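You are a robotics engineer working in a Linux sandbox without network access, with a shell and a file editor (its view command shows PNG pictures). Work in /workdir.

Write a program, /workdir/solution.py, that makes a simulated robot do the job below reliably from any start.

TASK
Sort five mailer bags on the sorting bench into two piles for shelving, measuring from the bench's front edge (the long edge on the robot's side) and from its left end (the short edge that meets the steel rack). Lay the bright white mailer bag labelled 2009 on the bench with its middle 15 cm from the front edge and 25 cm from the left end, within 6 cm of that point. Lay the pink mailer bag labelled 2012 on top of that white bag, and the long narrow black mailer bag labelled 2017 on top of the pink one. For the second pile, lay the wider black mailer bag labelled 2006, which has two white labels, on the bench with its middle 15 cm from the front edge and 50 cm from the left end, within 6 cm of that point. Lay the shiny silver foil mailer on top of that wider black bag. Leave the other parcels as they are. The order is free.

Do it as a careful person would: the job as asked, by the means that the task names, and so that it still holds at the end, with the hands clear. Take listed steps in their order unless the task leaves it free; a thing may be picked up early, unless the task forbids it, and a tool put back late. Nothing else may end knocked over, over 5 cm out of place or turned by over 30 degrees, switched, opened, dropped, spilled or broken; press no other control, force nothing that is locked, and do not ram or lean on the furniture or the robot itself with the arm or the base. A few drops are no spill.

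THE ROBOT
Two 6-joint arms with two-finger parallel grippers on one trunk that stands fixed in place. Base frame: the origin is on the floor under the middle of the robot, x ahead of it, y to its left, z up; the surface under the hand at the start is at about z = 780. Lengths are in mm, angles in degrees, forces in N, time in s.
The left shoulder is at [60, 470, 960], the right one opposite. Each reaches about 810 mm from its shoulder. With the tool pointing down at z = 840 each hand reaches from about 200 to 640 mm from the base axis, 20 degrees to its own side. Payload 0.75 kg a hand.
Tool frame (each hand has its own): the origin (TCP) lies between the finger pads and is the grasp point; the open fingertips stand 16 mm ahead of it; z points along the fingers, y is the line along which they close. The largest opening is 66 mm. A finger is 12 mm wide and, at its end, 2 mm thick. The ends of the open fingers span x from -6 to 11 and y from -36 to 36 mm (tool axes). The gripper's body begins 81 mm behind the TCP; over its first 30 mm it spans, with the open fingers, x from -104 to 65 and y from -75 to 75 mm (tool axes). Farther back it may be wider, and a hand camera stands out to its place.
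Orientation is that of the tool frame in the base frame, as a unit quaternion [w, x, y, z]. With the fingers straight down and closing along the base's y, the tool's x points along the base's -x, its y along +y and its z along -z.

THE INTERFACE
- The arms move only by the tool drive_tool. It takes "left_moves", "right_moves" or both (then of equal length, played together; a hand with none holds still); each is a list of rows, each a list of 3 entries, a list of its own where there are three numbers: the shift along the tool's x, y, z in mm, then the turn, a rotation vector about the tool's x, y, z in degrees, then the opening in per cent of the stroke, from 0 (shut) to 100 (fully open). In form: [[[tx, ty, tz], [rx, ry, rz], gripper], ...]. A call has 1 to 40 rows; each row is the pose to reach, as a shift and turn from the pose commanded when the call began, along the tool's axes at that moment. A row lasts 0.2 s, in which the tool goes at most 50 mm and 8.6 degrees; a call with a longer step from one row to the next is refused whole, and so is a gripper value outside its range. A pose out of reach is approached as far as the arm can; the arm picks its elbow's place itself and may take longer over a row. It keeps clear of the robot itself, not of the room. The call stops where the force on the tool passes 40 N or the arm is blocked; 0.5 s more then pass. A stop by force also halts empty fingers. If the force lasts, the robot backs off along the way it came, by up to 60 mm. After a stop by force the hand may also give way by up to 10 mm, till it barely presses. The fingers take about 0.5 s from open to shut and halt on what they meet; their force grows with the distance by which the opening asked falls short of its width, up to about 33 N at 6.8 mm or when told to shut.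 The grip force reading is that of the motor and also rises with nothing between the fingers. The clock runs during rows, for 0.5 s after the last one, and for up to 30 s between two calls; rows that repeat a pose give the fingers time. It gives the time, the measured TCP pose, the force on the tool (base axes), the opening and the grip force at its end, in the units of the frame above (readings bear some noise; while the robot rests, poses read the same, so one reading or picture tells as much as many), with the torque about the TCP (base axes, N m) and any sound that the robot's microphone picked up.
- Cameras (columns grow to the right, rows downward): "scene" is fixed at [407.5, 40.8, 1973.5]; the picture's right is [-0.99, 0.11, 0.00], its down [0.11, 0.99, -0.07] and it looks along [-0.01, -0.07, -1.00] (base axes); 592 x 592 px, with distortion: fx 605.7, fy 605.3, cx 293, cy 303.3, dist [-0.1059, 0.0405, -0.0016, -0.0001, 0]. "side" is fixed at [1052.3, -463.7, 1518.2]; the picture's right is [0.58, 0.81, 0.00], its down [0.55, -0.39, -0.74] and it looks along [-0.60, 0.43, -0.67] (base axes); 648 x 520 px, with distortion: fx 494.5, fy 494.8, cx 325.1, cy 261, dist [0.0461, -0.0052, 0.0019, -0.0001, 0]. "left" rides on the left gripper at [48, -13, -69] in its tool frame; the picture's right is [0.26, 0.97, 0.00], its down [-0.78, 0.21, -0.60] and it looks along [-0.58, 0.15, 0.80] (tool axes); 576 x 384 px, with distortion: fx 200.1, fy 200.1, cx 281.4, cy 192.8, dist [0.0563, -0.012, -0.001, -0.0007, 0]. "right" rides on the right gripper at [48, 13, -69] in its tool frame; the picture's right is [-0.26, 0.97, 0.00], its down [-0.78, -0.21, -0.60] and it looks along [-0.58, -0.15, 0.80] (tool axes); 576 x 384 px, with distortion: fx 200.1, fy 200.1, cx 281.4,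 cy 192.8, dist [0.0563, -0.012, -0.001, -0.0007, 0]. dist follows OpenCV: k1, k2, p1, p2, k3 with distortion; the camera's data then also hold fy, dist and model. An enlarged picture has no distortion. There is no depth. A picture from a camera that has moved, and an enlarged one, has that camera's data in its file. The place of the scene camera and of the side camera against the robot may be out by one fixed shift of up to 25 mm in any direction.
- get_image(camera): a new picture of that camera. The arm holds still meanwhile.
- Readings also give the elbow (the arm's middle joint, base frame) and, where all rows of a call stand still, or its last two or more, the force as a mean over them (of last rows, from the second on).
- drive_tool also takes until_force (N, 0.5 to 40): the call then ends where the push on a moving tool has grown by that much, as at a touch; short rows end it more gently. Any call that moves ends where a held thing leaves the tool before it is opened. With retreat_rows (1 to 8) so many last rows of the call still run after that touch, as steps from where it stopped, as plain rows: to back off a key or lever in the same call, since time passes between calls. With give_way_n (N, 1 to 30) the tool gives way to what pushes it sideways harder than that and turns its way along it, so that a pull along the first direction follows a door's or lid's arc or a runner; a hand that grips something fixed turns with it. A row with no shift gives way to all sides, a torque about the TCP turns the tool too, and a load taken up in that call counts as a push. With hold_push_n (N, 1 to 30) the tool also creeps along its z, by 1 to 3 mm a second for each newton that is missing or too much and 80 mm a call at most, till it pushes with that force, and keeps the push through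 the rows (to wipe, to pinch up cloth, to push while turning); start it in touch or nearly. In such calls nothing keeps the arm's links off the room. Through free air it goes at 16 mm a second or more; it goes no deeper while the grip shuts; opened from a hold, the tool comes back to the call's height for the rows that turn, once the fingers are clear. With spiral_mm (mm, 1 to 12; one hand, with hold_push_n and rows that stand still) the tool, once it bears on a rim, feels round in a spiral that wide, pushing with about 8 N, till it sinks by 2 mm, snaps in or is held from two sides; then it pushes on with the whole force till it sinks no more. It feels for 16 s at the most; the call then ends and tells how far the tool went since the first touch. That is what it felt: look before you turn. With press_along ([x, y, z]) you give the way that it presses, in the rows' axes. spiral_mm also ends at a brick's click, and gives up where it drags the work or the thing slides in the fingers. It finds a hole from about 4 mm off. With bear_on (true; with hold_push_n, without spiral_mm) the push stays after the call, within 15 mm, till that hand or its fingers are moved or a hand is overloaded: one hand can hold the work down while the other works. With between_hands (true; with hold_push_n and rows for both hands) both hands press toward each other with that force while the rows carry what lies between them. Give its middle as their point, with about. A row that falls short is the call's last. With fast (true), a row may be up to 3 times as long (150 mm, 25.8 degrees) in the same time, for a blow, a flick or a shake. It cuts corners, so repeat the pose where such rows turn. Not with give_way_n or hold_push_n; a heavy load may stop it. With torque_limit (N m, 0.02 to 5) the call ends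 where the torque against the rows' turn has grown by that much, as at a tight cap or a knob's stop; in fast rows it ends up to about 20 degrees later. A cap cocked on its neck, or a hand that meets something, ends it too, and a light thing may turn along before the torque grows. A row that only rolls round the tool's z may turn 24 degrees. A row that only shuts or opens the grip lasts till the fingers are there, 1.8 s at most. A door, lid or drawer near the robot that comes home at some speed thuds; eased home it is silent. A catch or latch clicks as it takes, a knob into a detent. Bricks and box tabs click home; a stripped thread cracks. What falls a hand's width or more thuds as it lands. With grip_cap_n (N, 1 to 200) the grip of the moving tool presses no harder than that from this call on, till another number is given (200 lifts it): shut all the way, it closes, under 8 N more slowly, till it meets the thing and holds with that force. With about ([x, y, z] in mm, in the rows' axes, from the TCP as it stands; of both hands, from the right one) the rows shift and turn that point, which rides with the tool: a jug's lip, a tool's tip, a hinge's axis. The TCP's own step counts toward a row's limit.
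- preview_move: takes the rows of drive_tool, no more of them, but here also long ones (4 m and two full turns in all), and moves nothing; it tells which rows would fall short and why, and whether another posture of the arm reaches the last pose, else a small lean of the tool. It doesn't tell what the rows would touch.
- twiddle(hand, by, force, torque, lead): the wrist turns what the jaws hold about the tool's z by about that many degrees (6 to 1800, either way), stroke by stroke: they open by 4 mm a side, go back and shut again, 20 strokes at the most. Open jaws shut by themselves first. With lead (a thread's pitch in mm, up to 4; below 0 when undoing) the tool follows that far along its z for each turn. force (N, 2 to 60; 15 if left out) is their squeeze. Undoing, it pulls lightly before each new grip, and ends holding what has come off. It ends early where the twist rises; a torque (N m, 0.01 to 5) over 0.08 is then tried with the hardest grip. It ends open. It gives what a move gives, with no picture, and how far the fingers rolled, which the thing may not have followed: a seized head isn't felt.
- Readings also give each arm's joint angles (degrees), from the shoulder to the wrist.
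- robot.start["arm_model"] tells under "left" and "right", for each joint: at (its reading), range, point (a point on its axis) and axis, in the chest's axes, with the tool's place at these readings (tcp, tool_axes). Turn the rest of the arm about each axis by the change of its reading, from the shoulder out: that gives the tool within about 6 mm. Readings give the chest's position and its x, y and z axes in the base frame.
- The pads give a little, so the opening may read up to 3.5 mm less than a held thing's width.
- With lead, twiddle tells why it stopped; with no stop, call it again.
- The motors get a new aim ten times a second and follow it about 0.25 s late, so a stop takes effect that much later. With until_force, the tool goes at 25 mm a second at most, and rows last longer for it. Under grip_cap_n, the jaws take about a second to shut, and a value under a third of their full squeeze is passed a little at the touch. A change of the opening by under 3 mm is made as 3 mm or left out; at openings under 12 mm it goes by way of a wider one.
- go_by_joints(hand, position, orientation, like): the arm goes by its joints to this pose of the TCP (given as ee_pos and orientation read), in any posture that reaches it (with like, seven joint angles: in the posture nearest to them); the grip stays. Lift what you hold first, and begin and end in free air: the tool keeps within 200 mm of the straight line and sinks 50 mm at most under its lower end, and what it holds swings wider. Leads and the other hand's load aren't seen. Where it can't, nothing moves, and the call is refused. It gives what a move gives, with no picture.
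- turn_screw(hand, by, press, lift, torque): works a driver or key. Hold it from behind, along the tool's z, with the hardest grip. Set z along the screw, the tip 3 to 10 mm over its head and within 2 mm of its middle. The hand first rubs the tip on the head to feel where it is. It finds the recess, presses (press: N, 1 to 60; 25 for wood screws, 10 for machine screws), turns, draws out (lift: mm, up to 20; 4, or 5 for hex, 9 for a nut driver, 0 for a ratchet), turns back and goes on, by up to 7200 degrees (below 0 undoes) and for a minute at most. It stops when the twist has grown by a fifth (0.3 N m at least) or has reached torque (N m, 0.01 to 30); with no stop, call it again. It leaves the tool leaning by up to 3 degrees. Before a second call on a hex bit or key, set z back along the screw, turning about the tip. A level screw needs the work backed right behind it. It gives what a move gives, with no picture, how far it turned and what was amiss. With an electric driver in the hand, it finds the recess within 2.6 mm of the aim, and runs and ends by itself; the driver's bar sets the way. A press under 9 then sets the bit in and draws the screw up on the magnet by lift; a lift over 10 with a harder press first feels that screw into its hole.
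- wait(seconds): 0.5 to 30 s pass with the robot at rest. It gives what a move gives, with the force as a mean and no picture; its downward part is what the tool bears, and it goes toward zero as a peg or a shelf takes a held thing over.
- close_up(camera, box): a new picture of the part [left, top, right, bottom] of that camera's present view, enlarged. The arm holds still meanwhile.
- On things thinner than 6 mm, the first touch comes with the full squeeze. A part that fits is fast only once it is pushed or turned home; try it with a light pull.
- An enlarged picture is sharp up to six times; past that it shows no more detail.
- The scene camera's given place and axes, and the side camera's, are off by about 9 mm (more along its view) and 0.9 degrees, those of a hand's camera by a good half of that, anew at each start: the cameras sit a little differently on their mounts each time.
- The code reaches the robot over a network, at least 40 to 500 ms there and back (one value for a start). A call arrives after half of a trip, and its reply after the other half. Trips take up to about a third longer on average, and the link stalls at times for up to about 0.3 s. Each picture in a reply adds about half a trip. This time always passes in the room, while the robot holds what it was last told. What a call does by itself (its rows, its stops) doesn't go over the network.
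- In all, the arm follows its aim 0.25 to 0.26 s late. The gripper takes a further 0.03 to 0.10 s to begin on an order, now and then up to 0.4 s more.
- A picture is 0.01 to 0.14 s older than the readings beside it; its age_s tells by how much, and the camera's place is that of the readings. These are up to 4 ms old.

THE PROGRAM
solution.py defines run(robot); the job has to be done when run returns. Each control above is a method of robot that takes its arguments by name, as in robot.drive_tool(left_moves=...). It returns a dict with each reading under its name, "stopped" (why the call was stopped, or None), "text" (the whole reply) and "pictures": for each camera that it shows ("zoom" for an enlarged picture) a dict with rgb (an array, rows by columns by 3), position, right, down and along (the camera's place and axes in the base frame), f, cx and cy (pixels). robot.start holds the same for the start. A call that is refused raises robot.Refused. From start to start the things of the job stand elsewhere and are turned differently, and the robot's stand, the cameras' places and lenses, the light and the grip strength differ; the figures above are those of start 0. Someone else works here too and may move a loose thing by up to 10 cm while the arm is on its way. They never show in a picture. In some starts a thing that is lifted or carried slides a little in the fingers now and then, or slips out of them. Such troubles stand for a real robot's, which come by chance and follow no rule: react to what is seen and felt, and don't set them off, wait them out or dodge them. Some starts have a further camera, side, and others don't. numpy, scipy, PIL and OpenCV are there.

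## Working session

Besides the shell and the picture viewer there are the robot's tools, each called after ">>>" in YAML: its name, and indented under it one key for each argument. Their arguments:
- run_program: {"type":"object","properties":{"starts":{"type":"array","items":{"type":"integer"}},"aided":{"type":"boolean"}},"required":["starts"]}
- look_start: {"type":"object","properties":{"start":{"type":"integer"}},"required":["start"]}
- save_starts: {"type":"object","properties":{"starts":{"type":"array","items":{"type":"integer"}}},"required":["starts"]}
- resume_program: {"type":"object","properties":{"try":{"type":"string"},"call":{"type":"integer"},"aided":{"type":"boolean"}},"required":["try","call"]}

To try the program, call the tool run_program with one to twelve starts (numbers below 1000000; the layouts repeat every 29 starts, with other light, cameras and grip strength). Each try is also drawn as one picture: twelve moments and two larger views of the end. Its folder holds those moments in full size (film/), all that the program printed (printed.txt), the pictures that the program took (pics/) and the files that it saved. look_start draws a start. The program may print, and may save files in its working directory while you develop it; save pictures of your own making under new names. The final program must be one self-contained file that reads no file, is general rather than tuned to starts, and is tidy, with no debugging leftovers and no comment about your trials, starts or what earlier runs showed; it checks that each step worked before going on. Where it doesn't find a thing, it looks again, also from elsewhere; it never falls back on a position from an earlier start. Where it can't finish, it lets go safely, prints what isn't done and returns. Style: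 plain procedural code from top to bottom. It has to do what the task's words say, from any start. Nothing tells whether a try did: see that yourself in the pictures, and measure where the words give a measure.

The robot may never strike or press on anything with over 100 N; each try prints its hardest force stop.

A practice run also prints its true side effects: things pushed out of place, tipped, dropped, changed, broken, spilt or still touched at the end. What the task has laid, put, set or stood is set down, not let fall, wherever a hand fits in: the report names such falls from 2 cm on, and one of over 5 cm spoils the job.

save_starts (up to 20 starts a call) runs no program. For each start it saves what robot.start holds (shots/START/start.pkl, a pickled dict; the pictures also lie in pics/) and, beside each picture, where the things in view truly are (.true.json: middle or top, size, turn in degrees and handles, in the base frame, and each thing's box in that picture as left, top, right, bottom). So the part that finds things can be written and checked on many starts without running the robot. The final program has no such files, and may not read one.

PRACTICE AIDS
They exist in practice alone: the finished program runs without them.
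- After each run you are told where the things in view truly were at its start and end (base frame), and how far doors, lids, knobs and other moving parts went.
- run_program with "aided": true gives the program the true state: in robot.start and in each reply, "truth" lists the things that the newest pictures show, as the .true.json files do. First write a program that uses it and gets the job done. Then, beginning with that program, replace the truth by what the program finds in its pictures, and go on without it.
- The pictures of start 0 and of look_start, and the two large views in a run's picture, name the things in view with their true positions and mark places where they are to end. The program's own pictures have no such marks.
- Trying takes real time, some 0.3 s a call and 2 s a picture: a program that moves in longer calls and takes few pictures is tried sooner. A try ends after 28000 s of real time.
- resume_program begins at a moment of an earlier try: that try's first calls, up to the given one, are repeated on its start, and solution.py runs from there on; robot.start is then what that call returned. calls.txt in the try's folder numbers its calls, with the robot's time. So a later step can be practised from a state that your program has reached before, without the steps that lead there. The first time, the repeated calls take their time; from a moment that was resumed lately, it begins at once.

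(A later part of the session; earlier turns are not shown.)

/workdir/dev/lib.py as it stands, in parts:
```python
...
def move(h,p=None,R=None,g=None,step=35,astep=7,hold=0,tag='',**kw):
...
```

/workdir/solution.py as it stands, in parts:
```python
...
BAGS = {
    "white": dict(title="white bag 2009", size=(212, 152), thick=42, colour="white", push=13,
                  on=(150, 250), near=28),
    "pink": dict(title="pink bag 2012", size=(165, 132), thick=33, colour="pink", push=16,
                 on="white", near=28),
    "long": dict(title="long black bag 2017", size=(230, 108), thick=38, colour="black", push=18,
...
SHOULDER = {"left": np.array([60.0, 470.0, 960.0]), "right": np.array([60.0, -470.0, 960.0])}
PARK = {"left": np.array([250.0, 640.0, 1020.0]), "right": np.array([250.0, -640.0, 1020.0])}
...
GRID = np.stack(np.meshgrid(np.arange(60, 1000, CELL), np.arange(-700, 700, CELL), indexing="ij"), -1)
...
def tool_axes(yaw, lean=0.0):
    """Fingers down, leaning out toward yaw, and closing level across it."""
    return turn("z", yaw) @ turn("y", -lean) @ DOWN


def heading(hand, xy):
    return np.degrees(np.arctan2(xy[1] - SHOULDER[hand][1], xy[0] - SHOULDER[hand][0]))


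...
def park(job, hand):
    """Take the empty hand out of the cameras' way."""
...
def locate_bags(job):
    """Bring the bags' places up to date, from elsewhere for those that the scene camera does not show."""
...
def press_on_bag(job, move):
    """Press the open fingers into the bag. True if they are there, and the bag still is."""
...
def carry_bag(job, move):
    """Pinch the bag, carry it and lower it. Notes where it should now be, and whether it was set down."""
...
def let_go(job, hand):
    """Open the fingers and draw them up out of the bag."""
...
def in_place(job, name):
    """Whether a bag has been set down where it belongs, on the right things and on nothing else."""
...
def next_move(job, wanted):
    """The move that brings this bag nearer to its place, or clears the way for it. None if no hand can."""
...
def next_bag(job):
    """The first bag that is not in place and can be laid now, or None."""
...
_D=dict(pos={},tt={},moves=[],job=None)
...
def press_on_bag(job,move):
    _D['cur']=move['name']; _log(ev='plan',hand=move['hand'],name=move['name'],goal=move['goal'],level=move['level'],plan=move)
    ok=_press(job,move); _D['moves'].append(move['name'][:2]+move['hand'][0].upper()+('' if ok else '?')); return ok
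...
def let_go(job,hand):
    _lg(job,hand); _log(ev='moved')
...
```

```bash
cd /workdir; cat dev/mv.py dev/lg.py dev/crop.py; python dev/mv.py 'runs/027_start1025'; python dev/mv.py 'runs/027_start1027'
```

```text
import sys,json,glob,re,numpy as np
R=lambda v:','.join(f'{x:.0f}' for x in v)
fold=lambda a:(a+90)%180-90
only=sys.argv[2].split(',') if len(sys.argv)>2 and sys.argv[2] else None
mx=int(sys.argv[3]) if len(sys.argv)>3 else 99
for d in sorted(glob.glob(sys.argv[1])):
    E=[json.loads(l) for l in open(d+'/log.jsonl')]; k=0; print(d)
    for i,e in enumerate(E):
        if e['ev']=='survey' and not (e['args'] and e['args'][0]): S=e
        if e['ev']=='plan' and e['plan']:
            k+=1
            if k>mx or (only and e['name'] not in only): continue
            j=next((m for m in range(i,len(E)) if E[m]['ev']=='moved'),len(E)); D=[x for x in E[i:j] if x['ev']=='drive']; p=e['plan']
            nx=next((x for x in E[j:] if x['ev']=='survey'),None)
            b=S['bags'][e['name']]; t0=np.array(S['true'].get(e['name'],[0,0,0]))
            o=f"  {e['name']:5s}{e['hand'][0].upper()} lv{b['level']:.0f}>{e['level']:.0f} ln{p['lean']:2d} rel{fold(p['yaw']-b['angle']):4.0f} sp{p['spin']:4.0f} "
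            c=[m for m,x in enumerate(D) if x['g']==0]
            if c:
                P=D[c[0]-1]; C=D[c[-1]]
                o+=f"press z{P['p'][2]-780:3.0f} F{P['F'][2]:3.0f}{'!' if P['stop'] else ' '} "+(f"off {R(np.array(P['p'][:2])-P['bag']['centre'][:2]):8s} mv{np.linalg.norm(np.array(P['bag']['centre'][:2])-t0[:2]):3.0f} " if P['bag'] else '')+f"| dt{C['t']-P['t']:.1f} op{C['op']:4.1f} z{C['p'][2]-780:3.0f} F{C['F'][2]:3.0f} "
                if C['stop']: o+=f"STOP {re.search(r'row (\d+)',C['stop']).group(1)}/{C['rows']} {'slip' if 'held' in C['stop'] else 'force'} "
                if C['bag']: o+=f"bag {R(np.array(C['bag']['centre'])-C['p'])} "
            else: o+='no pinch '
            if nx and e['name'] in nx['true']: t=nx['true'][e['name']]; o+=f"| end {R(np.array(t[:2])-e['goal'])} z{t[2]-780:.0f}"
            print(o)
import sys,json,numpy as np
d=sys.argv[1]; a=int(sys.argv[2]) if len(sys.argv)>2 else 0; b=int(sys.argv[3]) if len(sys.argv)>3 else 999
mode=sys.argv[4] if len(sys.argv)>4 else 'sp'
R=lambda v:','.join(f'{x:.0f}' for x in v)
n=0
for l in open(d+'/log.jsonl'):
    e=json.loads(l); n=e.get('n',n)
    if not a<=n<=b: continue
    if e['ev']=='cal': print('cal',e['hand'],e['spot'],e['offset'])
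    if e['ev']=='survey' and 's' in mode:
        o=f"{n} t{e['t'] or 0:.0f} "
        for k,v in e['bags'].items():
            if e['args'] and e['args'][0] and k not in e['args'][0]: continue
            t=e['true'].get(k)
            o+=f"{k[:2]}{'?' if k in e['doubt'] else ''} {R(v['at'])} a{v['angle']:.0f} l{v['level']:.0f} "+(f"e{R(np.array(v['at'])-t[:2])} z{t[2]-780:.0f} " if t else '')+f"{v.get('score',0):.2f}/{v.get('shown',0):.1f}|"
        print(o)
    if e['ev']=='plan' and 'p' in mode:
        p=e['plan']; print('  PLAN',e['hand'],e['name'],R(e['goal']),f"lv{e['level']:.0f}",p and f"pinch {R(p['pinch'])} yaw {p['yaw']:.0f} lean {p['lean']} spin {p['spin']:.0f}")
    if e['ev']=='drive' and ('d' in mode or e['stop']):
        t=e.get('bag'); print(f"     {n} t{e['t']} {e['h'][0]} rows{e['rows']} g{e['g']:.0f} p{R(e['p'])} F{R(e['F'])} op{e['op']} j{R(e['j'][4:])}",(f"bag {R(t['centre'])}" if t else ''),(e['stop'] or '')[:70])
import sys; sys.path.insert(0,'/workdir/dev')
from common import *
d=sys.argv[1]; x0,x1,y0,y1=[float(v) for v in sys.argv[2].split(',')]
ims=[]
for k in sys.argv[3:]:
    c=loadpic(f'{d}/pics/{int(k):03d}_scene.png'); ims.append(ortho(c,830,x0,x1,y0,y1,1.0))
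rows=[np.hstack(ims[i:i+2]+[np.zeros_like(ims[0])]*(2-len(ims[i:i+2]))) for i in range(0,len(ims),2)]
cv2.imwrite('/workdir/dev/z.png',np.vstack(rows)[:,:,::-1])
runs/027_start1025
  whiteL lv0>0 ln 3 rel  -3 sp   6 press z 28 F 16  off -4,-2    mv  4 | dt7.9 op 6.5 z 28 F -1 bag 6,5,-10 | end 6,1 z16
  pink L lv0>42 ln30 rel -30 sp -16 press z 22 F 16  off -10,4    mv  4 | dt7.4 op 2.7 z 66 F -6 bag 12,3,-11 | end 5,10 z56
  long R lv0>0 ln24 rel  10 sp   0 press z 22 F 19  off 4,-2     mv  6 | dt7.1 op 2.3 z 35 F  6 bag -4,-6,-15 | end -5,5 z16
  long L lv0>75 ln 0 rel  -2 sp -12 press z 20 F 20  off -3,1     mv  6 | dt7.0 op 0.0 z160 F  0 STOP 17/23 slip bag -23,-28,-82 | end -26,-26 z78
  long L lv75>75 ln 0 rel  -2 sp  16 press z 84 F 10  off 13,-0    mv  1 | dt6.6 op 9.1 z101 F -5 bag -9,1,-12 | end -12,-0 z85
  wide R lv0>0 ln 0 rel  -4 sp   4 press z 26 F 16  off -1,-6    mv  1 | dt6.1 op 0.0 z 53 F -0 STOP 12/17 slip bag -1,-40,-36 | end -1,-35 z15
  wide R lv0>0 ln 0 rel  -7 sp -32 press z 24 F 13  off -2,-5    mv  1 | dt6.3 op 7.2 z 24 F -3 bag 4,-1,-7 | end 9,3 z16
  foil R lv0>34 ln 0 rel  -1 sp  92 press z 22 F 13  off -1,-12   mv  2 | dt9.0 op 6.5 z 60 F -4 bag -7,-3,-9 | end -10,-2 z51
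runs/027_start1027
  whiteL lv0>0 ln 3 rel   6 sp  14 press z 31 F 17  off 0,-10    mv  4 | dt8.6 op 3.2 z 30 F -0 bag 7,9,-11 | end 7,0 z17
  pink L lv0>42 ln30 rel -30 sp -12 press z 22 F 15  off -14,-2   mv  4 | dt7.5 op 3.2 z 64 F -6 bag 10,2,-9 | end 2,10 z57
  long R lv0>0 ln 6 rel   9 sp   0 press z 19 F 17  off -11,-12  mv  4 | dt6.6 op 7.6 z 22 F -2 bag 10,11,-2 | end 8,12 z17
  long L lv0>75 ln 3 rel   3 sp -20 press z 18 F 18  off -6,-10   mv  1 | dt7.3 op 2.0 z103 F -4 bag 8,0,-19 | end -6,0 z67
  long L lv75>75 ln 0 rel  -3 sp  44 press z 79 F  9  off 0,-12    mv  2 | dt9.6 op 0.6 z171 F  2 STOP 15/23 slip bag -55,-7,-111 | end -57,-11 z60
  long L lv75>75 ln 0 rel   2 sp  12 press z 68 F 10  off 6,-17    mv  3 | dt9.9 op 0.0 z 99 F  2 STOP 17/19 slip bag -18,-2,-32 | end -9,-20 z65
  wide R lv0>0 ln 0 rel  -4 sp   8 press z 28 F 16  off -6,-3    mv  2 | dt6.3 op 2.8 z 29 F -1 bag 5,4,-11 | end 4,7 z15
  foil R lv0>34 ln 0 rel   3 sp 100 press z 24 F 12  off -8,-12   mv  2 | dt9.2 op 7.6 z 59 F -2 bag -1,11,-8 | end -18,-1 z49
```

```bash
cd /workdir; python dev/lg.py runs/027_start1025 30 200 spd | cut -c1-260 | sed -n 1,200p | grep -n -A45 'PLAN left long' | head -90; ls runs/027_start1025; cat runs/027_start1025/printed.txt
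```

```text
37:  PLAN left long 393,143 lv75 pinch 386,-14 yaw 4 lean 0 spin -12
38-     67 t135.8 l rows22 g100 p373,6,914 F-17,24,-4 op65.7 j0,92,60 bag 385,-14,796 
39-     68 t137.8 l rows7 g100 p384,-13,803 F-14,21,13 op65.4 j0,79,60 bag 388,-16,799 
40-     69 t138.8 l rows2 g100 p387,-17,800 F3,-4,20 op65.0 j0,77,60 bag 390,-18,799 
41-70 t139 lo 387,-13 a6 l0 e-3,5 z19 0.00/0.1|
42-     71 t145.8 l rows23 g0 p391,144,940 F-1,1,0 op0.0 j0,79,37 bag 368,116,858 stopped in row 17 (left hand): the held thing left the tool; the comma
43-     72 t146.8 l rows1 g60 p391,144,940 F-7,7,-4 op39.9 j0,79,37 bag 367,117,858 
44-     73 t148.0 l rows3 g60 p391,144,960 F-3,4,-6 op39.9 j0,84,37 bag 367,117,858 
45-     74 t149.0 l rows1 g100 p391,144,961 F-0,0,-5 op66.1 j0,84,37 bag 367,117,858 
46-     75 t150.1 l rows2 g100 p391,144,976 F-1,2,-9 op66.1 j0,88,37 bag 367,117,858 
47-     76 t151.1 l rows1 g45 p391,144,977 F3,-3,-6 op30.0 j-0,88,37 bag 367,117,858 
48-     77 t152.1 l rows1 g100 p391,143,977 F2,-3,-5 op66.1 j0,88,37 bag 367,117,858 
49-     78 t153.3 l rows3 g100 p392,142,1019 F-1,3,-9 op66.1 j0,96,37 bag 367,117,858 
50-     79 t156.3 l rows12 g100 p246,636,1017 F-7,-7,-4 op66.1 j1,82,-1 bag 367,117,858 
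51-81 t157 wh 387,137 a-2 l0 e-4,-3 z15 0.00/0.1|pi 387,139 a-10 l42 e-5,-7 z54 0.00/0.3|lo 380,116 a-26 l75 e13,-1 z78 0.00/1.0|wi 376,-273 a-94 l0 e-3,-8 z23 0.00/1.0|fo 602,-304 a-2 l0 e1,-14 z19 0.00/1.0|
52:  PLAN left long 387,139 lv75 pinch 380,116 yaw -28 lean 0 spin 16
53-     82 t164.2 l rows19 g100 p382,117,954 F3,-4,6 op66.1 j0,81,20 bag 367,117,858 
54-     83 t166.0 l rows6 g100 p381,118,864 F3,-3,10 op66.1 j0,66,20 bag 368,118,856 
55-84 t166 lo 377,117 a-26 l75 e9,-1 z76 0.00/0.1|
56-     85 t172.6 l rows19 g0 p384,142,881 F-7,7,-5 op9.1 j-0,69,33 bag 375,143,869 
57-     86 t173.6 l rows1 g60 p384,142,881 F-6,6,-4 op39.9 j-0,69,33 bag 375,137,866 
58-     87 t174.8 l rows3 g60 p384,142,901 F-1,1,-10 op39.9 j-0,73,33 bag 375,138,865 
59-     88 t175.8 l rows1 g100 p384,142,902 F1,-1,-6 op65.7 j-0,73,33 bag 375,139,865 
60-     89 t176.8 l rows2 g100 p384,142,921 F-0,2,-10 op65.7 j-0,76,33 bag 375,139,865 
61-     90 t177.8 l rows1 g45 p385,141,924 F-4,5,-8 op29.6 j-0,77,33 bag 375,139,865 
62-     91 t178.8 l rows1 g100 p385,141,924 F-2,2,-7 op65.7 j-0,77,33 bag 375,139,865 
63-     92 t180.1 l rows3 g100 p386,140,961 F-2,1,-9 op65.7 j-0,84,33 bag 375,139,865 
64-     93 t183.1 l rows12 g100 p247,635,1014 F-8,-7,-7 op65.7 j-0,82,0 bag 375,139,865 
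65-95 t184 wh 381,140 a-6 l0 e-10,0 z15 0.00/0.1|pi 387,139 a-10 l42 e-4,-8 z53 0.00/0.1|lo 379,140 a-10 l75 e4,1 z85 0.00/1.0|wi 376,-273 a-94 l0 e-3,-8 z23 0.00/1.0|fo 602,-304 a-2 l0 e1,-14 z19 0.00/1.0|
66-  PLAN right wide 385,-109 lv0 pinch 376,-273 yaw 82 lean 0 spin 4
67-     96 t191.5 r rows21 g100 p376,-274,955 F1,0,6 op66.1 j-0,71,-50 bag 379,-265,803 
68-     97 t193.9 r rows9 g100 p379,-271,806 F4,1,16 op65.4 j-0,44,-50 bag 380,-265,798 
69-98 t194 wi 375,-274 a-94 l0 e-5,-9 z18 0.00/0.2|
70-     99 t200.0 r rows17 g0 p389,-109,833 F-4,-4,-0 op0.0 j-1,64,-37 bag 388,-149,797 stopped in row 12 (right hand): the held thing left the tool; the comm
71-     100 t201.0 r rows1 g60 p389,-109,833 F3,4,1 op38.8 j-1,64,-37 bag 385,-145,797 
72-     101 t202.2 r rows3 g60 p386,-112,847 F-1,-1,-8 op39.9 j-1,68,-37 bag 384,-145,797 
73-     102 t203.2 r rows1 g100 p386,-111,847 F1,1,-8 op66.1 j-1,68,-37 bag 384,-144,796 
74-     103 t204.3 r rows2 g100 p387,-111,867 F-0,-1,-8 op66.1 j-1,71,-37 bag 384,-144,795 
75-     104 t205.3 r rows1 g45 p388,-110,869 F-1,-2,-8 op30.0 j-1,72,-37 bag 384,-144,795 
76-     105 t206.3 r rows1 g100 p388,-110,869 F5,5,-6 op66.1 j-1,72,-37 bag 384,-144,795 
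77-     106 t207.5 r rows3 g100 p388,-110,909 F0,-1,-9 op66.1 j-1,78,-37 bag 384,-144,795 
78-     107 t212.7 r rows23 g100 p246,-636,1014 F-6,7,-6 op66.1 j1,81,-1 bag 384,-144,795 
79-109 t214 wh 381,140 a-6 l0 e-10,0 z15 0.00/0.1|pi 387,139 a-10 l42 e-4,-8 z53 0.00/0.1|lo 377,141 a-10 l75 e2,2 z85 0.00/1.0|wi 381,-149 a-58 l0 e-3,-5 z15 0.00/1.0|fo 602,-304 a-2 l0 e1,-14 z19 0.00/1.0|
80-  PLAN right wide 385,-109 lv0 pinch 381,-149 yaw 115 lean 0 spin -32
81-     110 t222.4 r rows26 g100 p382,-150,955 F3,1,5 op66.1 j0,78,-70 bag 384,-144,795 
82-     111 t224.8 r rows9 g100 p382,-149,804 F-0,0,13 op65.7 j0,54,-70 bag 385,-144,797 
83-112 t225 wi 375,-148 a-58 l0 e-10,-4 z17 0.00/0.2|
84-     113 t231.1 r rows18 g0 p389,-107,804 F-1,-3,-3 op7.2 j0,62,-35 bag 393,-108,797 
85-     114 t232.1 r rows1 g60 p388,-107,805 F4,2,-1 op39.5 j0,62,-35 bag 398,-105,797 
86-     115 t233.3 r rows3 g60 p386,-109,824 F-0,-1,-8 op39.1 j0,66,-35 bag 395,-107,796 
87-     116 t234.3 r rows1 g100 p386,-109,825 F3,2,-6 op66.1 j-0,66,-34 bag 394,-106,796 
88-     117 t235.3 r rows2 g100 p386,-108,844 F-0,0,-7 op66.1 j-0,69,-34 bag 394,-106,796 
89-     118 t236.3 r rows1 g45 p387,-108,846 F-1,-2,-8 op30.0 j-0,69,-34 bag 394,-106,796 
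90-     119 t237.4 r rows1 g100 p387,-108,846 F1,1,-6 op66.1 j-0,69,-34 bag 394,-106,796 
91-     120 t238.6 r rows3 g100 p388,-106,884 F-0,-1,-7 op66.1 j-0,75,-34 bag 394,-106,796 
92-     121 t243.6 r rows22 g100 p249,-638,1017 F-7,7,-5 op66.1 j0,82,-0 bag 394,-106,796 
93-123 t244 wh 381,140 a-6 l0 e-10,0 z15 0.00/0.1|pi 387,139 a-10 l42 e-4,-8 z53 0.00/0.1|lo 377,141 a-10 l75 e2,2 z85 0.00/1.0|wi 392,-110 a-90 l0 e-2,-4 z16 0.00/1.0|fo 603,-304 a-2 l0 e2,-14 z19 0.00/1.0|
94-  PLAN right foil 392,-110 lv34 pinch 603,-304 yaw -3 lean 0 spin 92
95-     124 t252.4 r rows19 g100 p583,-308,948 F-25,-6,-5 op66.1 j0,94,20 bag 601,-290,799 
96-     125 t254.8 r rows9 g100 p602,-303,802 F-13,-3,13 op65.7 j0,74,20 bag 603,-291,798 
97-126 t255 fo 603,-304 a-2 l0 e-1,-13 z18 0.00/0.0|
calls.txt
film
film.png
log.jsonl
pics
printed.txt
solution.py
Both piles are laid.
whL piL loR loL ! loL wiR ! wiR foR | real 767 wh 12/z15 pi 7/z53 lo 18/z85 wi 11/z15 fo 14/z51
```

```bash
cd /workdir; python dev/lg.py runs/027_start1027 0 25 spd | cut -c1-260; python - <<'E'
import json
for l in open('/workdir/runs/027_start1027/log.jsonl'):
    e=json.loads(l)
    if e['ev']=='drive' and e['n']<20: print(e['n'],e['j'],e['text'])
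    if e['ev'] in('trouble','refused'): print(e)
E
```

```text
     1 t2.1 l rows7 g100 p252,641,1018 F10,8,5 op66.0 j0,82,-0  
     3 t5.8 r rows11 g100 p248,-636,1015 F-9,8,-5 op66.0 j1,82,-1  
6 t7 wh 632,306 a-14 l0 e16,9 z27 0.00/1.0|pi 632,81 a14 l0 e14,13 z20 0.00/1.0|lo 568,-101 a6 l0 e7,7 z25 0.00/1.0|wi 386,-286 a82 l0 e7,15 z23 0.00/1.0|fo 609,-283 a-6 l0 e8,7 z19 0.00/1.0|
     7 t15.1 l rows22 g100 p430,70,888 F2,-1,4 op66.0 j-76,50,115  
     8 t16.4 l rows3 g100 p430,70,888 F2,-1,5 op66.0 j-76,50,115  
     10 t18.2 l rows3 g0 p429,71,886 F1,-5,5 op0.0 j-77,51,116  
cal left [429.0, 71.0] [-14.88, -19.76]
     12 t22.4 l rows17 g100 p247,637,1015 F-7,-8,-6 op66.0 j0,81,-0  
     14 t27.6 r rows25 g100 p423,38,970 F-5,-13,-1 op66.0 j-26,92,59  
cal right [426.0, 44.0] None
     15 t28.5 r rows19 g100 p424,38,970 F3,4,2 op66.0 j-26,92,59  
     16 t29.5 r rows2 g100 p424,38,969 F2,4,3 op66.0 j-26,92,59  
19 t32 wh 617,286 a-14 l0 e1,-11 z27 0.00/1.0|pi 616,61 a14 l0 e-2,-7 z20 0.00/1.0|lo 553,-121 a6 l0 e-8,-13 z25 0.00/1.0|wi 371,-306 a82 l0 e-8,-5 z23 0.00/1.0|fo 594,-303 a-6 l0 e-7,-13 z19 0.00/1.0|
  PLAN left white 385,142 lv0 pinch 617,286 yaw -8 lean 3 spin 14
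     20 t40.5 l rows20 g100 p609,286,874 F-28,8,-1 op66.0 j-1,84,10 bag 616,297,807 
     21 t42.1 l rows5 g100 p620,284,811 F4,-2,17 op65.6 j-1,73,10 bag 619,294,799 
22 t42 wh 621,284 a-14 l0 e2,-10 z19 0.00/0.2|
     23 t50.7 l rows25 g0 p389,136,810 F-2,2,-0 op3.2 j-3,56,53 bag 396,145,799 
     24 t51.8 l rows1 g60 p390,137,810 F-2,2,2 op37.2 j-3,56,53 bag 396,142,799 
     25 t53.0 l rows3 g60 p387,141,824 F-0,1,-9 op39.8 j-3,60,53 bag 393,142,798 
1 [-41.7, -18.3, 0.0, 116.9, 0.1, 82.0, -0.4] ["left joints allow a turn about the tool's z of: [170.0, -170.0]"]
3 [-42.4, -19.0, 0.0, 118.3, 1.1, 81.8, -1.1] ["right joints allow a turn about the tool's z of: [170.0, -170.0]"]
7 [63.2, 32.4, 0.0, 95.8, -76.0, 50.5, 115.2] ["left joints allow a turn about the tool's z of: [290.0, -60.0]"]
8 [63.2, 32.4, 0.0, 95.9, -76.3, 50.5, 115.3] ["left joints allow a turn about the tool's z of: [290.0, -60.0]"]
10 [63.3, 32.6, 0.0, 96.1, -76.6, 50.8, 115.6] ["left joints allow a turn about the tool's z of: [290.0, -60.0]"]
12 [-42.0, -19.5, 0.0, 118.6, 0.2, 81.4, -0.3] ["left joints allow a turn about the tool's z of: [170.0, -170.0]"]
14 [62.4, 59.0, 0.0, 15.3, -25.8, 92.2, 59.0] ['right hand out of reach, approached as far as the arm can: row 19 (row 19: the arm is stretched; short by 6.0 mm and 0.0 degrees)', "right joints allow a turn about the tool's z of: [110.0, -230.0]"]
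{'ev': 'trouble', 'why': 'fell short'}
15 [62.4, 59.4, 0.0, 14.6, -26.0, 92.4, 58.9] ['right hand out of reach, approached as far as the arm can: row 1 (row 1: the arm is stretched; short by 22.0 mm and 0.0 degrees)', "right joints allow a turn about the tool's z of: [110.0, -230.0]"]
{'ev': 'trouble', 'why': 'fell short'}
16 [62.4, 59.4, 0.0, 14.7, -26.0, 92.4, 58.9] ["right joints allow a turn about the tool's z of: [110.0, -230.0]"]
{'ev': 'trouble', 'why': 'fell short'}
{'ev': 'trouble', 'why': 'stopped in row 15 (left hand): the held thing left the tool; the commanded pose is now the measured one'}
{'ev': 'trouble', 'why': 'stopped in row 17 (left hand): the held thing left the tool; the commanded pose is now the measured one'}
```

```bash
cd /workdir; python - <<'E'
import json,glob,collections
seen={}
for l in open('/workdir/runs/027_start1025/log.jsonl'):
    e=json.loads(l)
    if e['ev']=='plan': cur=e['name']
    if e['ev']=='drive' and e.get('bag'): seen.setdefault(cur,e['bag'])
for k,v in seen.items(): print(k,v)
c=collections.Counter()
for d in sorted(glob.glob('/workdir/runs/02[1-7]_*')):
    try: L=open(d+'/log.jsonl').readlines()
    except: continue
    for l in L:
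        e=json.loads(l)
        if e['ev']=='drive':
            for t in e['text']:
                if 'joints allow' in t: continue
                print(d[-14:],e['n'],e['rows'],e['g'],t[:200]) if 'reach' in t else c.update([t[:60]])
print(c.most_common(20))
E
tail -5 runs/027_start1025/calls.txt; cat dev/res8.py; cat dev/mk2.sh
```

```text
white {'name': 'mailer bag', 'centre': [622.0, 278.0, 807.0], 'size': [174.0, 230.0, 53.0], 'yaw': -90.0, 'tilt': 0, 'foot_top_z': [780.0, 834.0]}
pink {'name': 'mailer bag', 'centre': [618.0, 68.0, 800.0], 'size': [160.0, 187.0, 40.0], 'yaw': -90.0, 'tilt': 0, 'foot_top_z': [780.0, 820.0]}
long {'name': 'mailer bag', 'centre': [616.0, -124.0, 805.0], 'size': [235.0, 117.0, 50.0], 'yaw': 0.0, 'tilt': 0, 'foot_top_z': [780.0, 830.0]}
wide {'name': 'mailer bag', 'centre': [379.0, -265.0, 803.0], 'size': [176.0, 217.0, 46.0], 'yaw': 4.0, 'tilt': 0, 'foot_top_z': [780.0, 826.0]}
foil {'name': 'foil mailer', 'centre': [601.0, -290.0, 799.0], 'size': [200.0, 120.0, 37.0], 'yaw': 0.0, 'tilt': 0, 'foot_top_z': [780.0, 817.0]}
ns/023_start14 333 19 0.0 left hand out of reach, approached as far as the arm can: row 16 (row 16: the arm would meet the robot's body; short by 6.0 mm and 0.0 degrees)
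uns/024_start1 184 22 100.0 left hand out of reach, approached as far as the arm can: row 7 (row 7: joint 6 at its end (1 is at the shoulder); short by 6.0 mm and 2.0 degrees)
/027_start1027 14 25 100.0 right hand out of reach, approached as far as the arm can: row 19 (row 19: the arm is stretched; short by 6.0 mm and 0.0 degrees)
/027_start1027 15 19 100.0 right hand out of reach, approached as far as the arm can: row 1 (row 1: the arm is stretched; short by 22.0 mm and 0.0 degrees)
[('stops so far: 1, the hardest at 47 N', 139), ('stops so far: 2, the hardest at 40 N', 75), ('stops so far: 6, the hardest at 40 N', 46), ('stops so far: 1, the hardest at 40 N', 32), ('stops so far: 4, the hardest at 47 N', 26), ('stops so far: 4, the hardest at 40 N', 22), ('stops so far: 2, the hardest at 47 N', 15), ('stops so far: 3, the hardest at 47 N', 15), ('stops so far: 1, the hardest at 56 N', 14), ('stops so far: 3, the hardest at 40 N', 9), ('stopped in row 1 (right hand): the force on the tool passed ', 4), ('stopped in row 8 (left hand): the held thing left the tool; ', 4), ('stopped in row 10 (left hand): the held thing left the tool;', 3), ('stopped in row 10 (right hand): the held thing left the tool', 3), ('stopped in row 13 (right hand): the held thing left the tool', 3), ('stopped in row 2 (left hand): the force on the tool passed i', 3), ('the left forearm leant on something, up to 8 N', 3), ('stopped in row 17 (right hand): the held thing left the tool', 2), ('stopped in row 9 (left hand): the held thing left the tool; ', 2), ('stopped in row 14 (right hand): the held thing left the tool', 2)]
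133 270.0 s drive_tool
134 271.2 s drive_tool
135 276.3 s drive_tool
136 277.1 s go_by_joints
137 277.2 s get_image

def _run(robot):
    B={'white': {'at': [393.0, 143.0], 'level': 0.0, 'angle': -6.0}, 'pink': {'at': [402.91, 141.97], 'level': 42.0, 'angle': -6.0}, 'long': {'at': [402.91, 141.97], 'level': 75.0, 'angle': -6.0}, 'wide': {'at': [390.0, -301.0], 'level': 0.0, 'angle': -94.0}, 'foil': {'at': [603.0, -295.0], 'level': 0.0, 'angle': -2.0}}
    job = dict(robot=robot, reading=robot.start, aim={}, shift=np.array([0.13, 2.87, 0.0]), doubted=False,
               bags={n:dict(b,at=np.array(b['at']),shown=1.0) for n,b in B.items()}, clutter=np.zeros(GRID.shape[:2], bool),
               order=['wide', 'foil', 'white', 'pink', 'long'], corner=np.array([240.,398.]), angle=0.0,
               set_down={'white','pink','long'}, tries=dict(white=1,pink=1,long=2,wide=0,foil=0))
    for hand in SHOULDER:
        job["aim"][hand] = (PARK[hand], tool_axes(heading(hand, PARK[hand])), 100)
    locate_bags(job)
    while name := next_bag(job):
        job["tries"][name] += 1
        move = next_move(job, name)
        if move:
            if press_on_bag(job, move):
                carry_bag(job, move)
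            let_go(job, move["hand"])
            park(job, move["hand"])
        locate_bags(job)
    print([n for n in BAGS if not in_place(job,n)])
#!/bin/bash
cat /workdir/dev/main.py /workdir/dev/wrap.py "$@" > /workdir/solution.py
```

```bash
cd /workdir; python dev/mv.py 'runs/02[1-7]_*' 2>/dev/null | awk '/^runs/{r=$0} /slip/{print r; print; getline; print; }' | cut -c1-170 | tail -90
```

```text
runs/021_start133
  long L lv0>75 ln 0 rel  -3 sp   8 press z 20 F 18  off 10,-3    mv  1 | dt5.4 op 0.0 z155 F -6 STOP 10/21 slip bag 9,3,-137 | end -8,-128 z18
  long L lv0>75 ln 0 rel  -1 sp   8 press z 20 F 20  off 5,-4     mv  0 | dt7.2 op 2.2 z102 F -4 bag -6,-5,-14 | end -6,-6 z87
runs/021_start20
  foil R lv0>34 ln 3 rel  -0 sp  88 press z 19 F 15  off -16,-14  mv  3 | dt7.9 op 0.4 z115 F  0 STOP 17/29 slip bag 22,-32,-93 | end 111,-102 z22
  foil R lv4>34 ln 0 rel  -4 sp  92 press z 19 F 15  off -13,-4   mv  1 | dt10.0 op 8.1 z 58 F -4 bag -4,10,-8 | end -7,15 z50
runs/022_start8
  long L lv62>0 ln18 rel  12 sp -84 press z 74 F 11  | dt8.8 op 0.0 z177 F  0 STOP 23/32 slip 
  pink L lv33>42 ln 0 rel   2 sp -28 press z 49 F 10  | dt7.7 op 2.2 z 71 F -2 
runs/023_start0
  whiteL lv33>0 ln18 rel -14 sp  10 press z 38 F 10  off 3,-3     mv  1 | dt4.9 op 0.0 z141 F  2 STOP 9/23 slip bag -52,-3,-122 | end -252,-58 z18
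  whiteL lv33>0 ln15 rel  27 sp -68 press z 41 F 10  off 7,-2     mv  0 | dt10.8 op 1.9 z 34 F  7 bag -1,7,-8 | end -1,8 z25
runs/023_start0
  long R lv33>0 ln33 rel  27 sp   0 press z 36 F 10  off -2,0     mv  1 | dt10.8 op 0.0 z126 F -2 STOP 21/28 slip bag 13,13,-108 | end 21,12 z17
  foil R lv33>0 ln18 rel  11 sp   0 press z 34 F  8  off 4,5      mv  1 | dt7.5 op 1.6 z 29 F  3 bag -3,0,-11 | end -8,-50 z15
runs/023_start0
  foil R lv33>0 ln24 rel   2 sp   0 press z 21 F  9  off 1,3      mv  1 | dt4.9 op 0.0 z132 F  3 STOP 10/22 slip bag 26,-24,-116 | end 35,-136 z15
  foil R lv33>0 ln24 rel   2 sp   0 press z 18 F 10  off 0,6      mv  4 | dt7.2 op 7.8 z 21 F  0 bag -2,-0,-5 | end 1,-2 z15
runs/023_start0
  pink L lv0>42 ln33 rel -38 sp  80 press z 21 F 16  off -0,0     mv  5 | dt9.2 op 0.0 z 77 F  0 STOP 26/29 slip bag -20,0,-21 | end -36,-5 z50
  long R lv0>0 ln 0 rel  -5 sp -22 press z 21 F 22  off 11,-10   mv  2 | dt6.3 op 0.0 z143 F -1 STOP 14/30 slip bag -26,-97,-113 | end -3,-356 z30
runs/023_start1
  wide R lv37>0 ln 0 rel  -2 sp   0 press z 49 F  8  off 3,8      mv  0 | dt10.2 op 0.0 z118 F  2 STOP 17/23 slip bag 3,38,-100 | end 12,33 z17
  wide R lv38>0 ln 0 rel   4 sp  76 press z 45 F  9  off 8,16     mv  1 | dt5.4 op 0.0 z111 F  1 STOP 7/27 slip bag -7,-17,-93 | end 13,-212 z18
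runs/023_start1
  wide R lv38>0 ln 0 rel  -0 sp  72 press z 42 F  8  off 7,14     mv  1 | dt4.8 op 0.0 z 41 F  1 STOP 2/27 slip bag -4,-10,-20 | end -16,-207 z18
  wide R lv38>0 ln 0 rel   3 sp  64 press z 40 F  9  off 8,12     mv  0 | dt12.0 op 1.8 z 33 F -0 bag 5,-12,-11 | end 8,-24 z17
runs/023_start1
  wide R lv54>0 ln 0 rel  -3 sp   0 press z 42 F  8  off 0,15     mv  1 | dt4.7 op 0.0 z143 F -2 STOP 10/23 slip bag -19,57,-124 | end 3,232 z18
  wide R lv68>0 ln 0 rel   4 sp   0 press z 55 F  8  off 3,18     mv  0 | dt6.6 op 0.4 z 34 F -0 bag -2,-9,-14 | end 2,-14 z17
runs/023_start1
  foil R lv34>34 ln 0 rel -82 sp -20 press z 32 F 10  off -261,59  mv  0 | dt6.0 op 0.0 z115 F -2 STOP 13/18 slip bag 200,-49,-77 | end 207,-43 z38
  foil R lv34>0 ln 0 rel -11 sp   0 press z 35 F  9  off -276,20  mv  0 | dt5.2 op 0.0 z111 F -0 STOP 7/25 slip bag 282,-16,-73 | end 255,326 z38
runs/023_start1
  foil R lv34>0 ln 0 rel -11 sp   0 press z 34 F  9  off -281,20  mv  0 | dt9.0 op 0.0 z125 F  2 STOP 10/25 slip bag 276,72,-87 | end 255,326 z38
  foil R lv34>0 ln 0 rel   5 sp   0 no pinch | end 255,326 z38
runs/023_start1
  foil R lv34>0 ln 0 rel   5 sp   0 press z 25 F  9  off -272,-71 mv  0 | dt9.9 op 0.0 z131 F  2 STOP 14/23 slip bag 256,291,-93 | end 255,326 z38
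  wide R lv0>0 ln 0 rel   1 sp   6 press z 16 F 25  off -15,174  mv  0 | dt3.1 op 0.0 z 16 F  1 bag 12,-175,-1 | end -56,-251 z15
runs/023_start14
  whiteL lv11>0 ln21 rel -34 sp  -2 press z 24 F 12  off 7,-9     mv  1 | dt4.6 op 0.0 z158 F -5 STOP 10/25 slip bag 11,-7,-140 | end 187,-136 z17
  whiteL lv10>0 ln18 rel  -5 sp   6 press z 21 F 13  off 3,-4     mv  1 | dt7.6 op 7.6 z 28 F -5 bag -7,-3,-10 | end -4,1 z17
runs/023_start14
  long L lv30>0 ln33 rel  72 sp   0 press z 47 F 11  off 17,-4    mv  0 | dt8.5 op 0.0 z127 F  1 STOP 8/19 slip bag 10,-4,-110 | end 82,-44 z17
  long L lv30>0 ln15 rel  44 sp   0 press z 49 F  8  off 15,-10   mv  0 | dt5.4 op 1.1 z 31 F 21 bag -2,-4,-1 | end -1,11 z28
runs/023_start16
  whiteL lv0>0 ln 0 rel  -1 sp  10 press z 29 F 17  off 12,-8    mv  3 | dt6.2 op 0.0 z126 F  0 STOP 11/25 slip bag 62,34,-109 | end 241,130 z17
  whiteL lv33>0 ln 0 rel  -4 sp   6 press z 32 F  9  off 14,-6    mv  1 | dt7.8 op 0.0 z110 F  2 STOP 18/25 slip bag -1,-7,-93 | end 4,-12 z17
runs/023_start2
  whiteL lv0>0 ln45 rel  68 sp  90 press z 20 F 19  off 151,-163 mv  0 | dt8.8 op 0.0 z104 F -2 STOP 8/31 slip bag -136,155,-76 | end 46,74 z27
  whiteL lv0>0 ln48 rel  59 sp  90 press z 21 F 19  off 157,-151 mv  0 | dt8.9 op 0.0 z 15 F -4 bag 62,125,12 | end 46,74 z27
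runs/023_start2
  whiteL lv0>0 ln45 rel  71 sp -90 press z 20 F 14  off 161,-118 mv  0 | dt8.8 op 0.0 z103 F -1 STOP 8/31 slip bag -146,113,-87 | end 51,68 z16
  whiteL lv0>0 ln45 rel  72 sp -90 press z 21 F 14  off 167,-105 mv  0 | dt9.8 op 0.0 z 28 F  3 bag 23,19,-10 | end 65,59 z15
runs/023_start2
  whiteL lv0>0 ln45 rel  73 sp -90 press z 21 F 13  off 156,-79  mv  0 | dt8.8 op 0.0 z104 F -2 STOP 8/31 slip bag -142,74,-89 | end 65,59 z15
  whiteL lv0>0 ln45 rel  65 sp  90 press z 23 F 15  off 159,-52  mv  1 | dt13.0 op 0.0 z 16 F -4 bag 71,112,-0 | end 62,58 z15
runs/024_start0
  pink L lv0>42 ln33 rel -30 sp  -8 press z 19 F 15  off -17,64   mv 65 | dt3.8 op 0.0 z123 F -2 STOP 9/22 slip bag 23,-41,-109 | end 224,-101 z14
  pink L lv0>0 ln33 rel -41 sp  -6 no pinch | end -2,-164 z14
runs/024_start0
  long R lv0>0 ln33 rel  17 sp   0 press z 19 F 16  off -1,-1    mv  3 | dt6.0 op 0.0 z 46 F  2 STOP 13/21 slip bag 11,3,-27 | end 83,-17 z17
  long L lv0>75 ln24 rel -12 sp  12 press z 21 F 16  off 0,-2     mv  6 | dt7.6 op 1.4 z 98 F -4 bag 3,3,-18 | end -1,-5 z79
runs/024_start1
  long R lv75>75 ln12 rel -55 sp  80 press z 19 F 12  off -125,-50 mv 11 | dt6.7 op 0.0 z198 F  6 STOP 22/30 slip bag 87,-103,-162 | end 90,-131 z36
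  long R lv0>75 ln12 rel  24 sp  52 press z 24 F 18  off -2,12    mv  3 | dt8.4 op 6.8 z103 F -2 bag 9,-10,-9 | end -1,-9 z89
runs/024_start2
  wide R lv0>0 ln 0 rel  -1 sp   8 press z 28 F 16  off -0,10    mv  3 | dt6.4 op 0.0 z 58 F -0 STOP 11/18 slip bag -4,-104,-42 | end -4,-136 z16
  wide R lv0>0 ln 0 rel  -1 sp   0 press z 25 F 14  off -1,13    mv  1 | dt6.8 op 2.6 z 27 F  2 bag 2,-9,-8 | end 12,-10 z16
```

```bash
cd /workdir; cat > dev/mkres.py <<'E'
# usage: mkres.py runs/X call 'set_down names' 'python body'  -> dev/res.py
import sys,json
d,call=sys.argv[1],int(sys.argv[2]); sd=set(sys.argv[3].split(',')); body=sys.argv[4]
E=[json.loads(l) for l in open(d+'/log.jsonl')]
S=[e for e in E if e['ev']=='survey' and e['n']<=call and not (e['args'] and e['args'][0])][-1]
open('/workdir/dev/res.py','w').write(f'''

def _loop(job,only=None):
    while name := next_bag(job):
        if only and name not in only: break
        job["tries"][name] += 1
        _do(job,next_move(job, name))
    print([n for n in BAGS if not in_place(job,n)])
def _do(job,move):
    if move:
        if press_on_bag(job, move):
            carry_bag(job, move)
        let_go(job, move["hand"])
        park(job, move["hand"])
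    locate_bags(job)
def _run(robot):
    B={S['bags']!r}
    _D['pos']={{k:np.array(v) for k,v in {S['true']!r}.items()}}; _D['c0']=np.array({S['c0']!r})
    job = dict(robot=robot, reading=robot.start, aim={{}}, shift=np.array({S['shift']!r}), doubted=False,
               bags={{n:dict(b,at=np.array(b['at'])) for n,b in B.items()}}, clutter=np.zeros(GRID.shape[:2], bool),
               order={S['order']!r}, corner=np.array({S['corner']!r}), angle={S['angle']!r},
               set_down={sd!r}, tries={{n:int(n in {sd!r}) for n in BAGS}})
    for hand in SHOULDER:
        job["aim"][hand] = (PARK[hand], tool_axes(heading(hand, PARK[hand])), 100)
    locate_bags(job)
'''+''.join('    '+l+'\n' for l in body.split('\n')))
E
python dev/mkres.py runs/027_start1025 81 white,pink 'pass'; dev/mk2.sh dev/res.py; tail -14 solution.py | cut -c1-200
```

```text
        let_go(job, move["hand"])
        park(job, move["hand"])
    locate_bags(job)
def _run(robot):
    B={'white': {'at': [387.0, 137.0], 'level': 0.0, 'angle': -2.0, 'shown': 0.13235562778899335}, 'pink': {'at': [387.37, 139.35], 'level': 42.0, 'angle': -10.0, 'shown': 0.2530201143600593}, 'long':
    _D['pos']={k:np.array(v) for k,v in {'white': [391.0, 140.0, 795.0], 'pink': [392.0, 146.0, 834.0], 'long': [367.0, 117.0, 858.0], 'wide': [379.0, -265.0, 803.0], 'foil': [601.0, -290.0, 799.0]}.i
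    job = dict(robot=robot, reading=robot.start, aim={}, shift=np.array([-15.92, 9.78, 0.0]), doubted=False,
               bags={n:dict(b,at=np.array(b['at'])) for n,b in B.items()}, clutter=np.zeros(GRID.shape[:2], bool),
               order=['wide', 'foil', 'white', 'pink', 'long'], corner=np.array([239.43, 391.93]), angle=-0.5,
               set_down={'white', 'pink'}, tries={n:int(n in {'white', 'pink'}) for n in BAGS})
    for hand in SHOULDER:
        job["aim"][hand] = (PARK[hand], tool_axes(heading(hand, PARK[hand])), 100)
    locate_bags(job)
    pass
```

>>> resume_program:
  try: "027_start1025"
  call: 81
  aided: true

```text
start 1025: the program ran to its end; ended at 158 s after 1 calls; force stops 0; side effects: mailer was dropped, not set down; mailer bag was let fall 6 cm into its place; picture: runs/028_start1025/film.png
truly, at the start (base frame, mm): mailer bag middle [622.0, 278.0, 807.0], turned -90.0 degrees; sorting bench front top [365.0, -450.0, 780.0], turned -90.0 degrees; mailer bag middle [618.0, 68.0, 800.0], turned -90.0 degrees; mailer bag middle [616.0, -124.0, 805.0], turned 0.0 degrees; mailer bag middle [379.0, -265.0, 803.0], turned 4.0 degrees; foil mailer middle [601.0, -290.0, 799.0], turned 0.0 degrees; parcel box middle [600.0, -475.0, 815.0], turned -84.0 degrees
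truly, at the end (base frame, mm): mailer bag middle [391.0, 140.0, 795.0]; sorting bench front top [365.0, -450.0, 780.0], turned -90.0 degrees; mailer bag middle [392.0, 146.0, 834.0]; mailer bag middle [367.0, 117.0, 858.0]; mailer bag middle [379.0, -265.0, 803.0], turned 4.0 degrees; foil mailer middle [601.0, -290.0, 799.0], turned 0.0 degrees; parcel box middle [610.0, -615.0, 810.0], turned -94.0 degrees; parcel box middle [600.0, -475.0, 815.0], turned -84.0 degrees
 | real 4 wh 12/z15 pi 6/z54 lo 38/z78 wi 165/z23 fo 223/z19
```

```bash
cd /workdir; python dev/mkres.py runs/027_start1025 81 white,pink '_do(job,plan_move(job,"left","long",*free_spot(job,"long","left","left","pink")))
_loop(job,["long"])'; dev/mk2.sh dev/res.py
```

```text
(no output)
```

>>> resume_program:
  try: "027_start1025"
  call: 81
  aided: true

```text
start 1025: the program ran to its end; ended at 216 s after 30 calls; force stops 0; side effects: mailer was dropped, not set down; mailer bag was let fall 6 cm into its place; picture: runs/029_start1025/film.png
truly, at the start (base frame, mm): mailer bag middle [622.0, 278.0, 807.0], turned -90.0 degrees; sorting bench front top [365.0, -450.0, 780.0], turned -90.0 degrees; mailer bag middle [618.0, 68.0, 800.0], turned -90.0 degrees; mailer bag middle [616.0, -124.0, 805.0], turned 0.0 degrees; mailer bag middle [379.0, -265.0, 803.0], turned 4.0 degrees; foil mailer middle [601.0, -290.0, 799.0], turned 0.0 degrees; parcel box middle [600.0, -475.0, 815.0], turned -84.0 degrees
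truly, at the end (base frame, mm): mailer bag middle [391.0, 140.0, 795.0]; sorting bench front top [365.0, -450.0, 780.0], turned -90.0 degrees; mailer bag middle [392.0, 147.0, 833.0]; mailer bag middle [389.0, 146.0, 867.0]; mailer bag middle [379.0, -265.0, 803.0], turned 4.0 degrees; foil mailer middle [601.0, -290.0, 799.0], turned 0.0 degrees; parcel box middle [610.0, -615.0, 810.0], turned -94.0 degrees; parcel box middle [600.0, -475.0, 815.0], turned -84.0 degrees
['wide', 'foil']
loL loL | real 207 wh 12/z15 pi 7/z53 lo 3/z87 wi 165/z23 fo 223/z19
```

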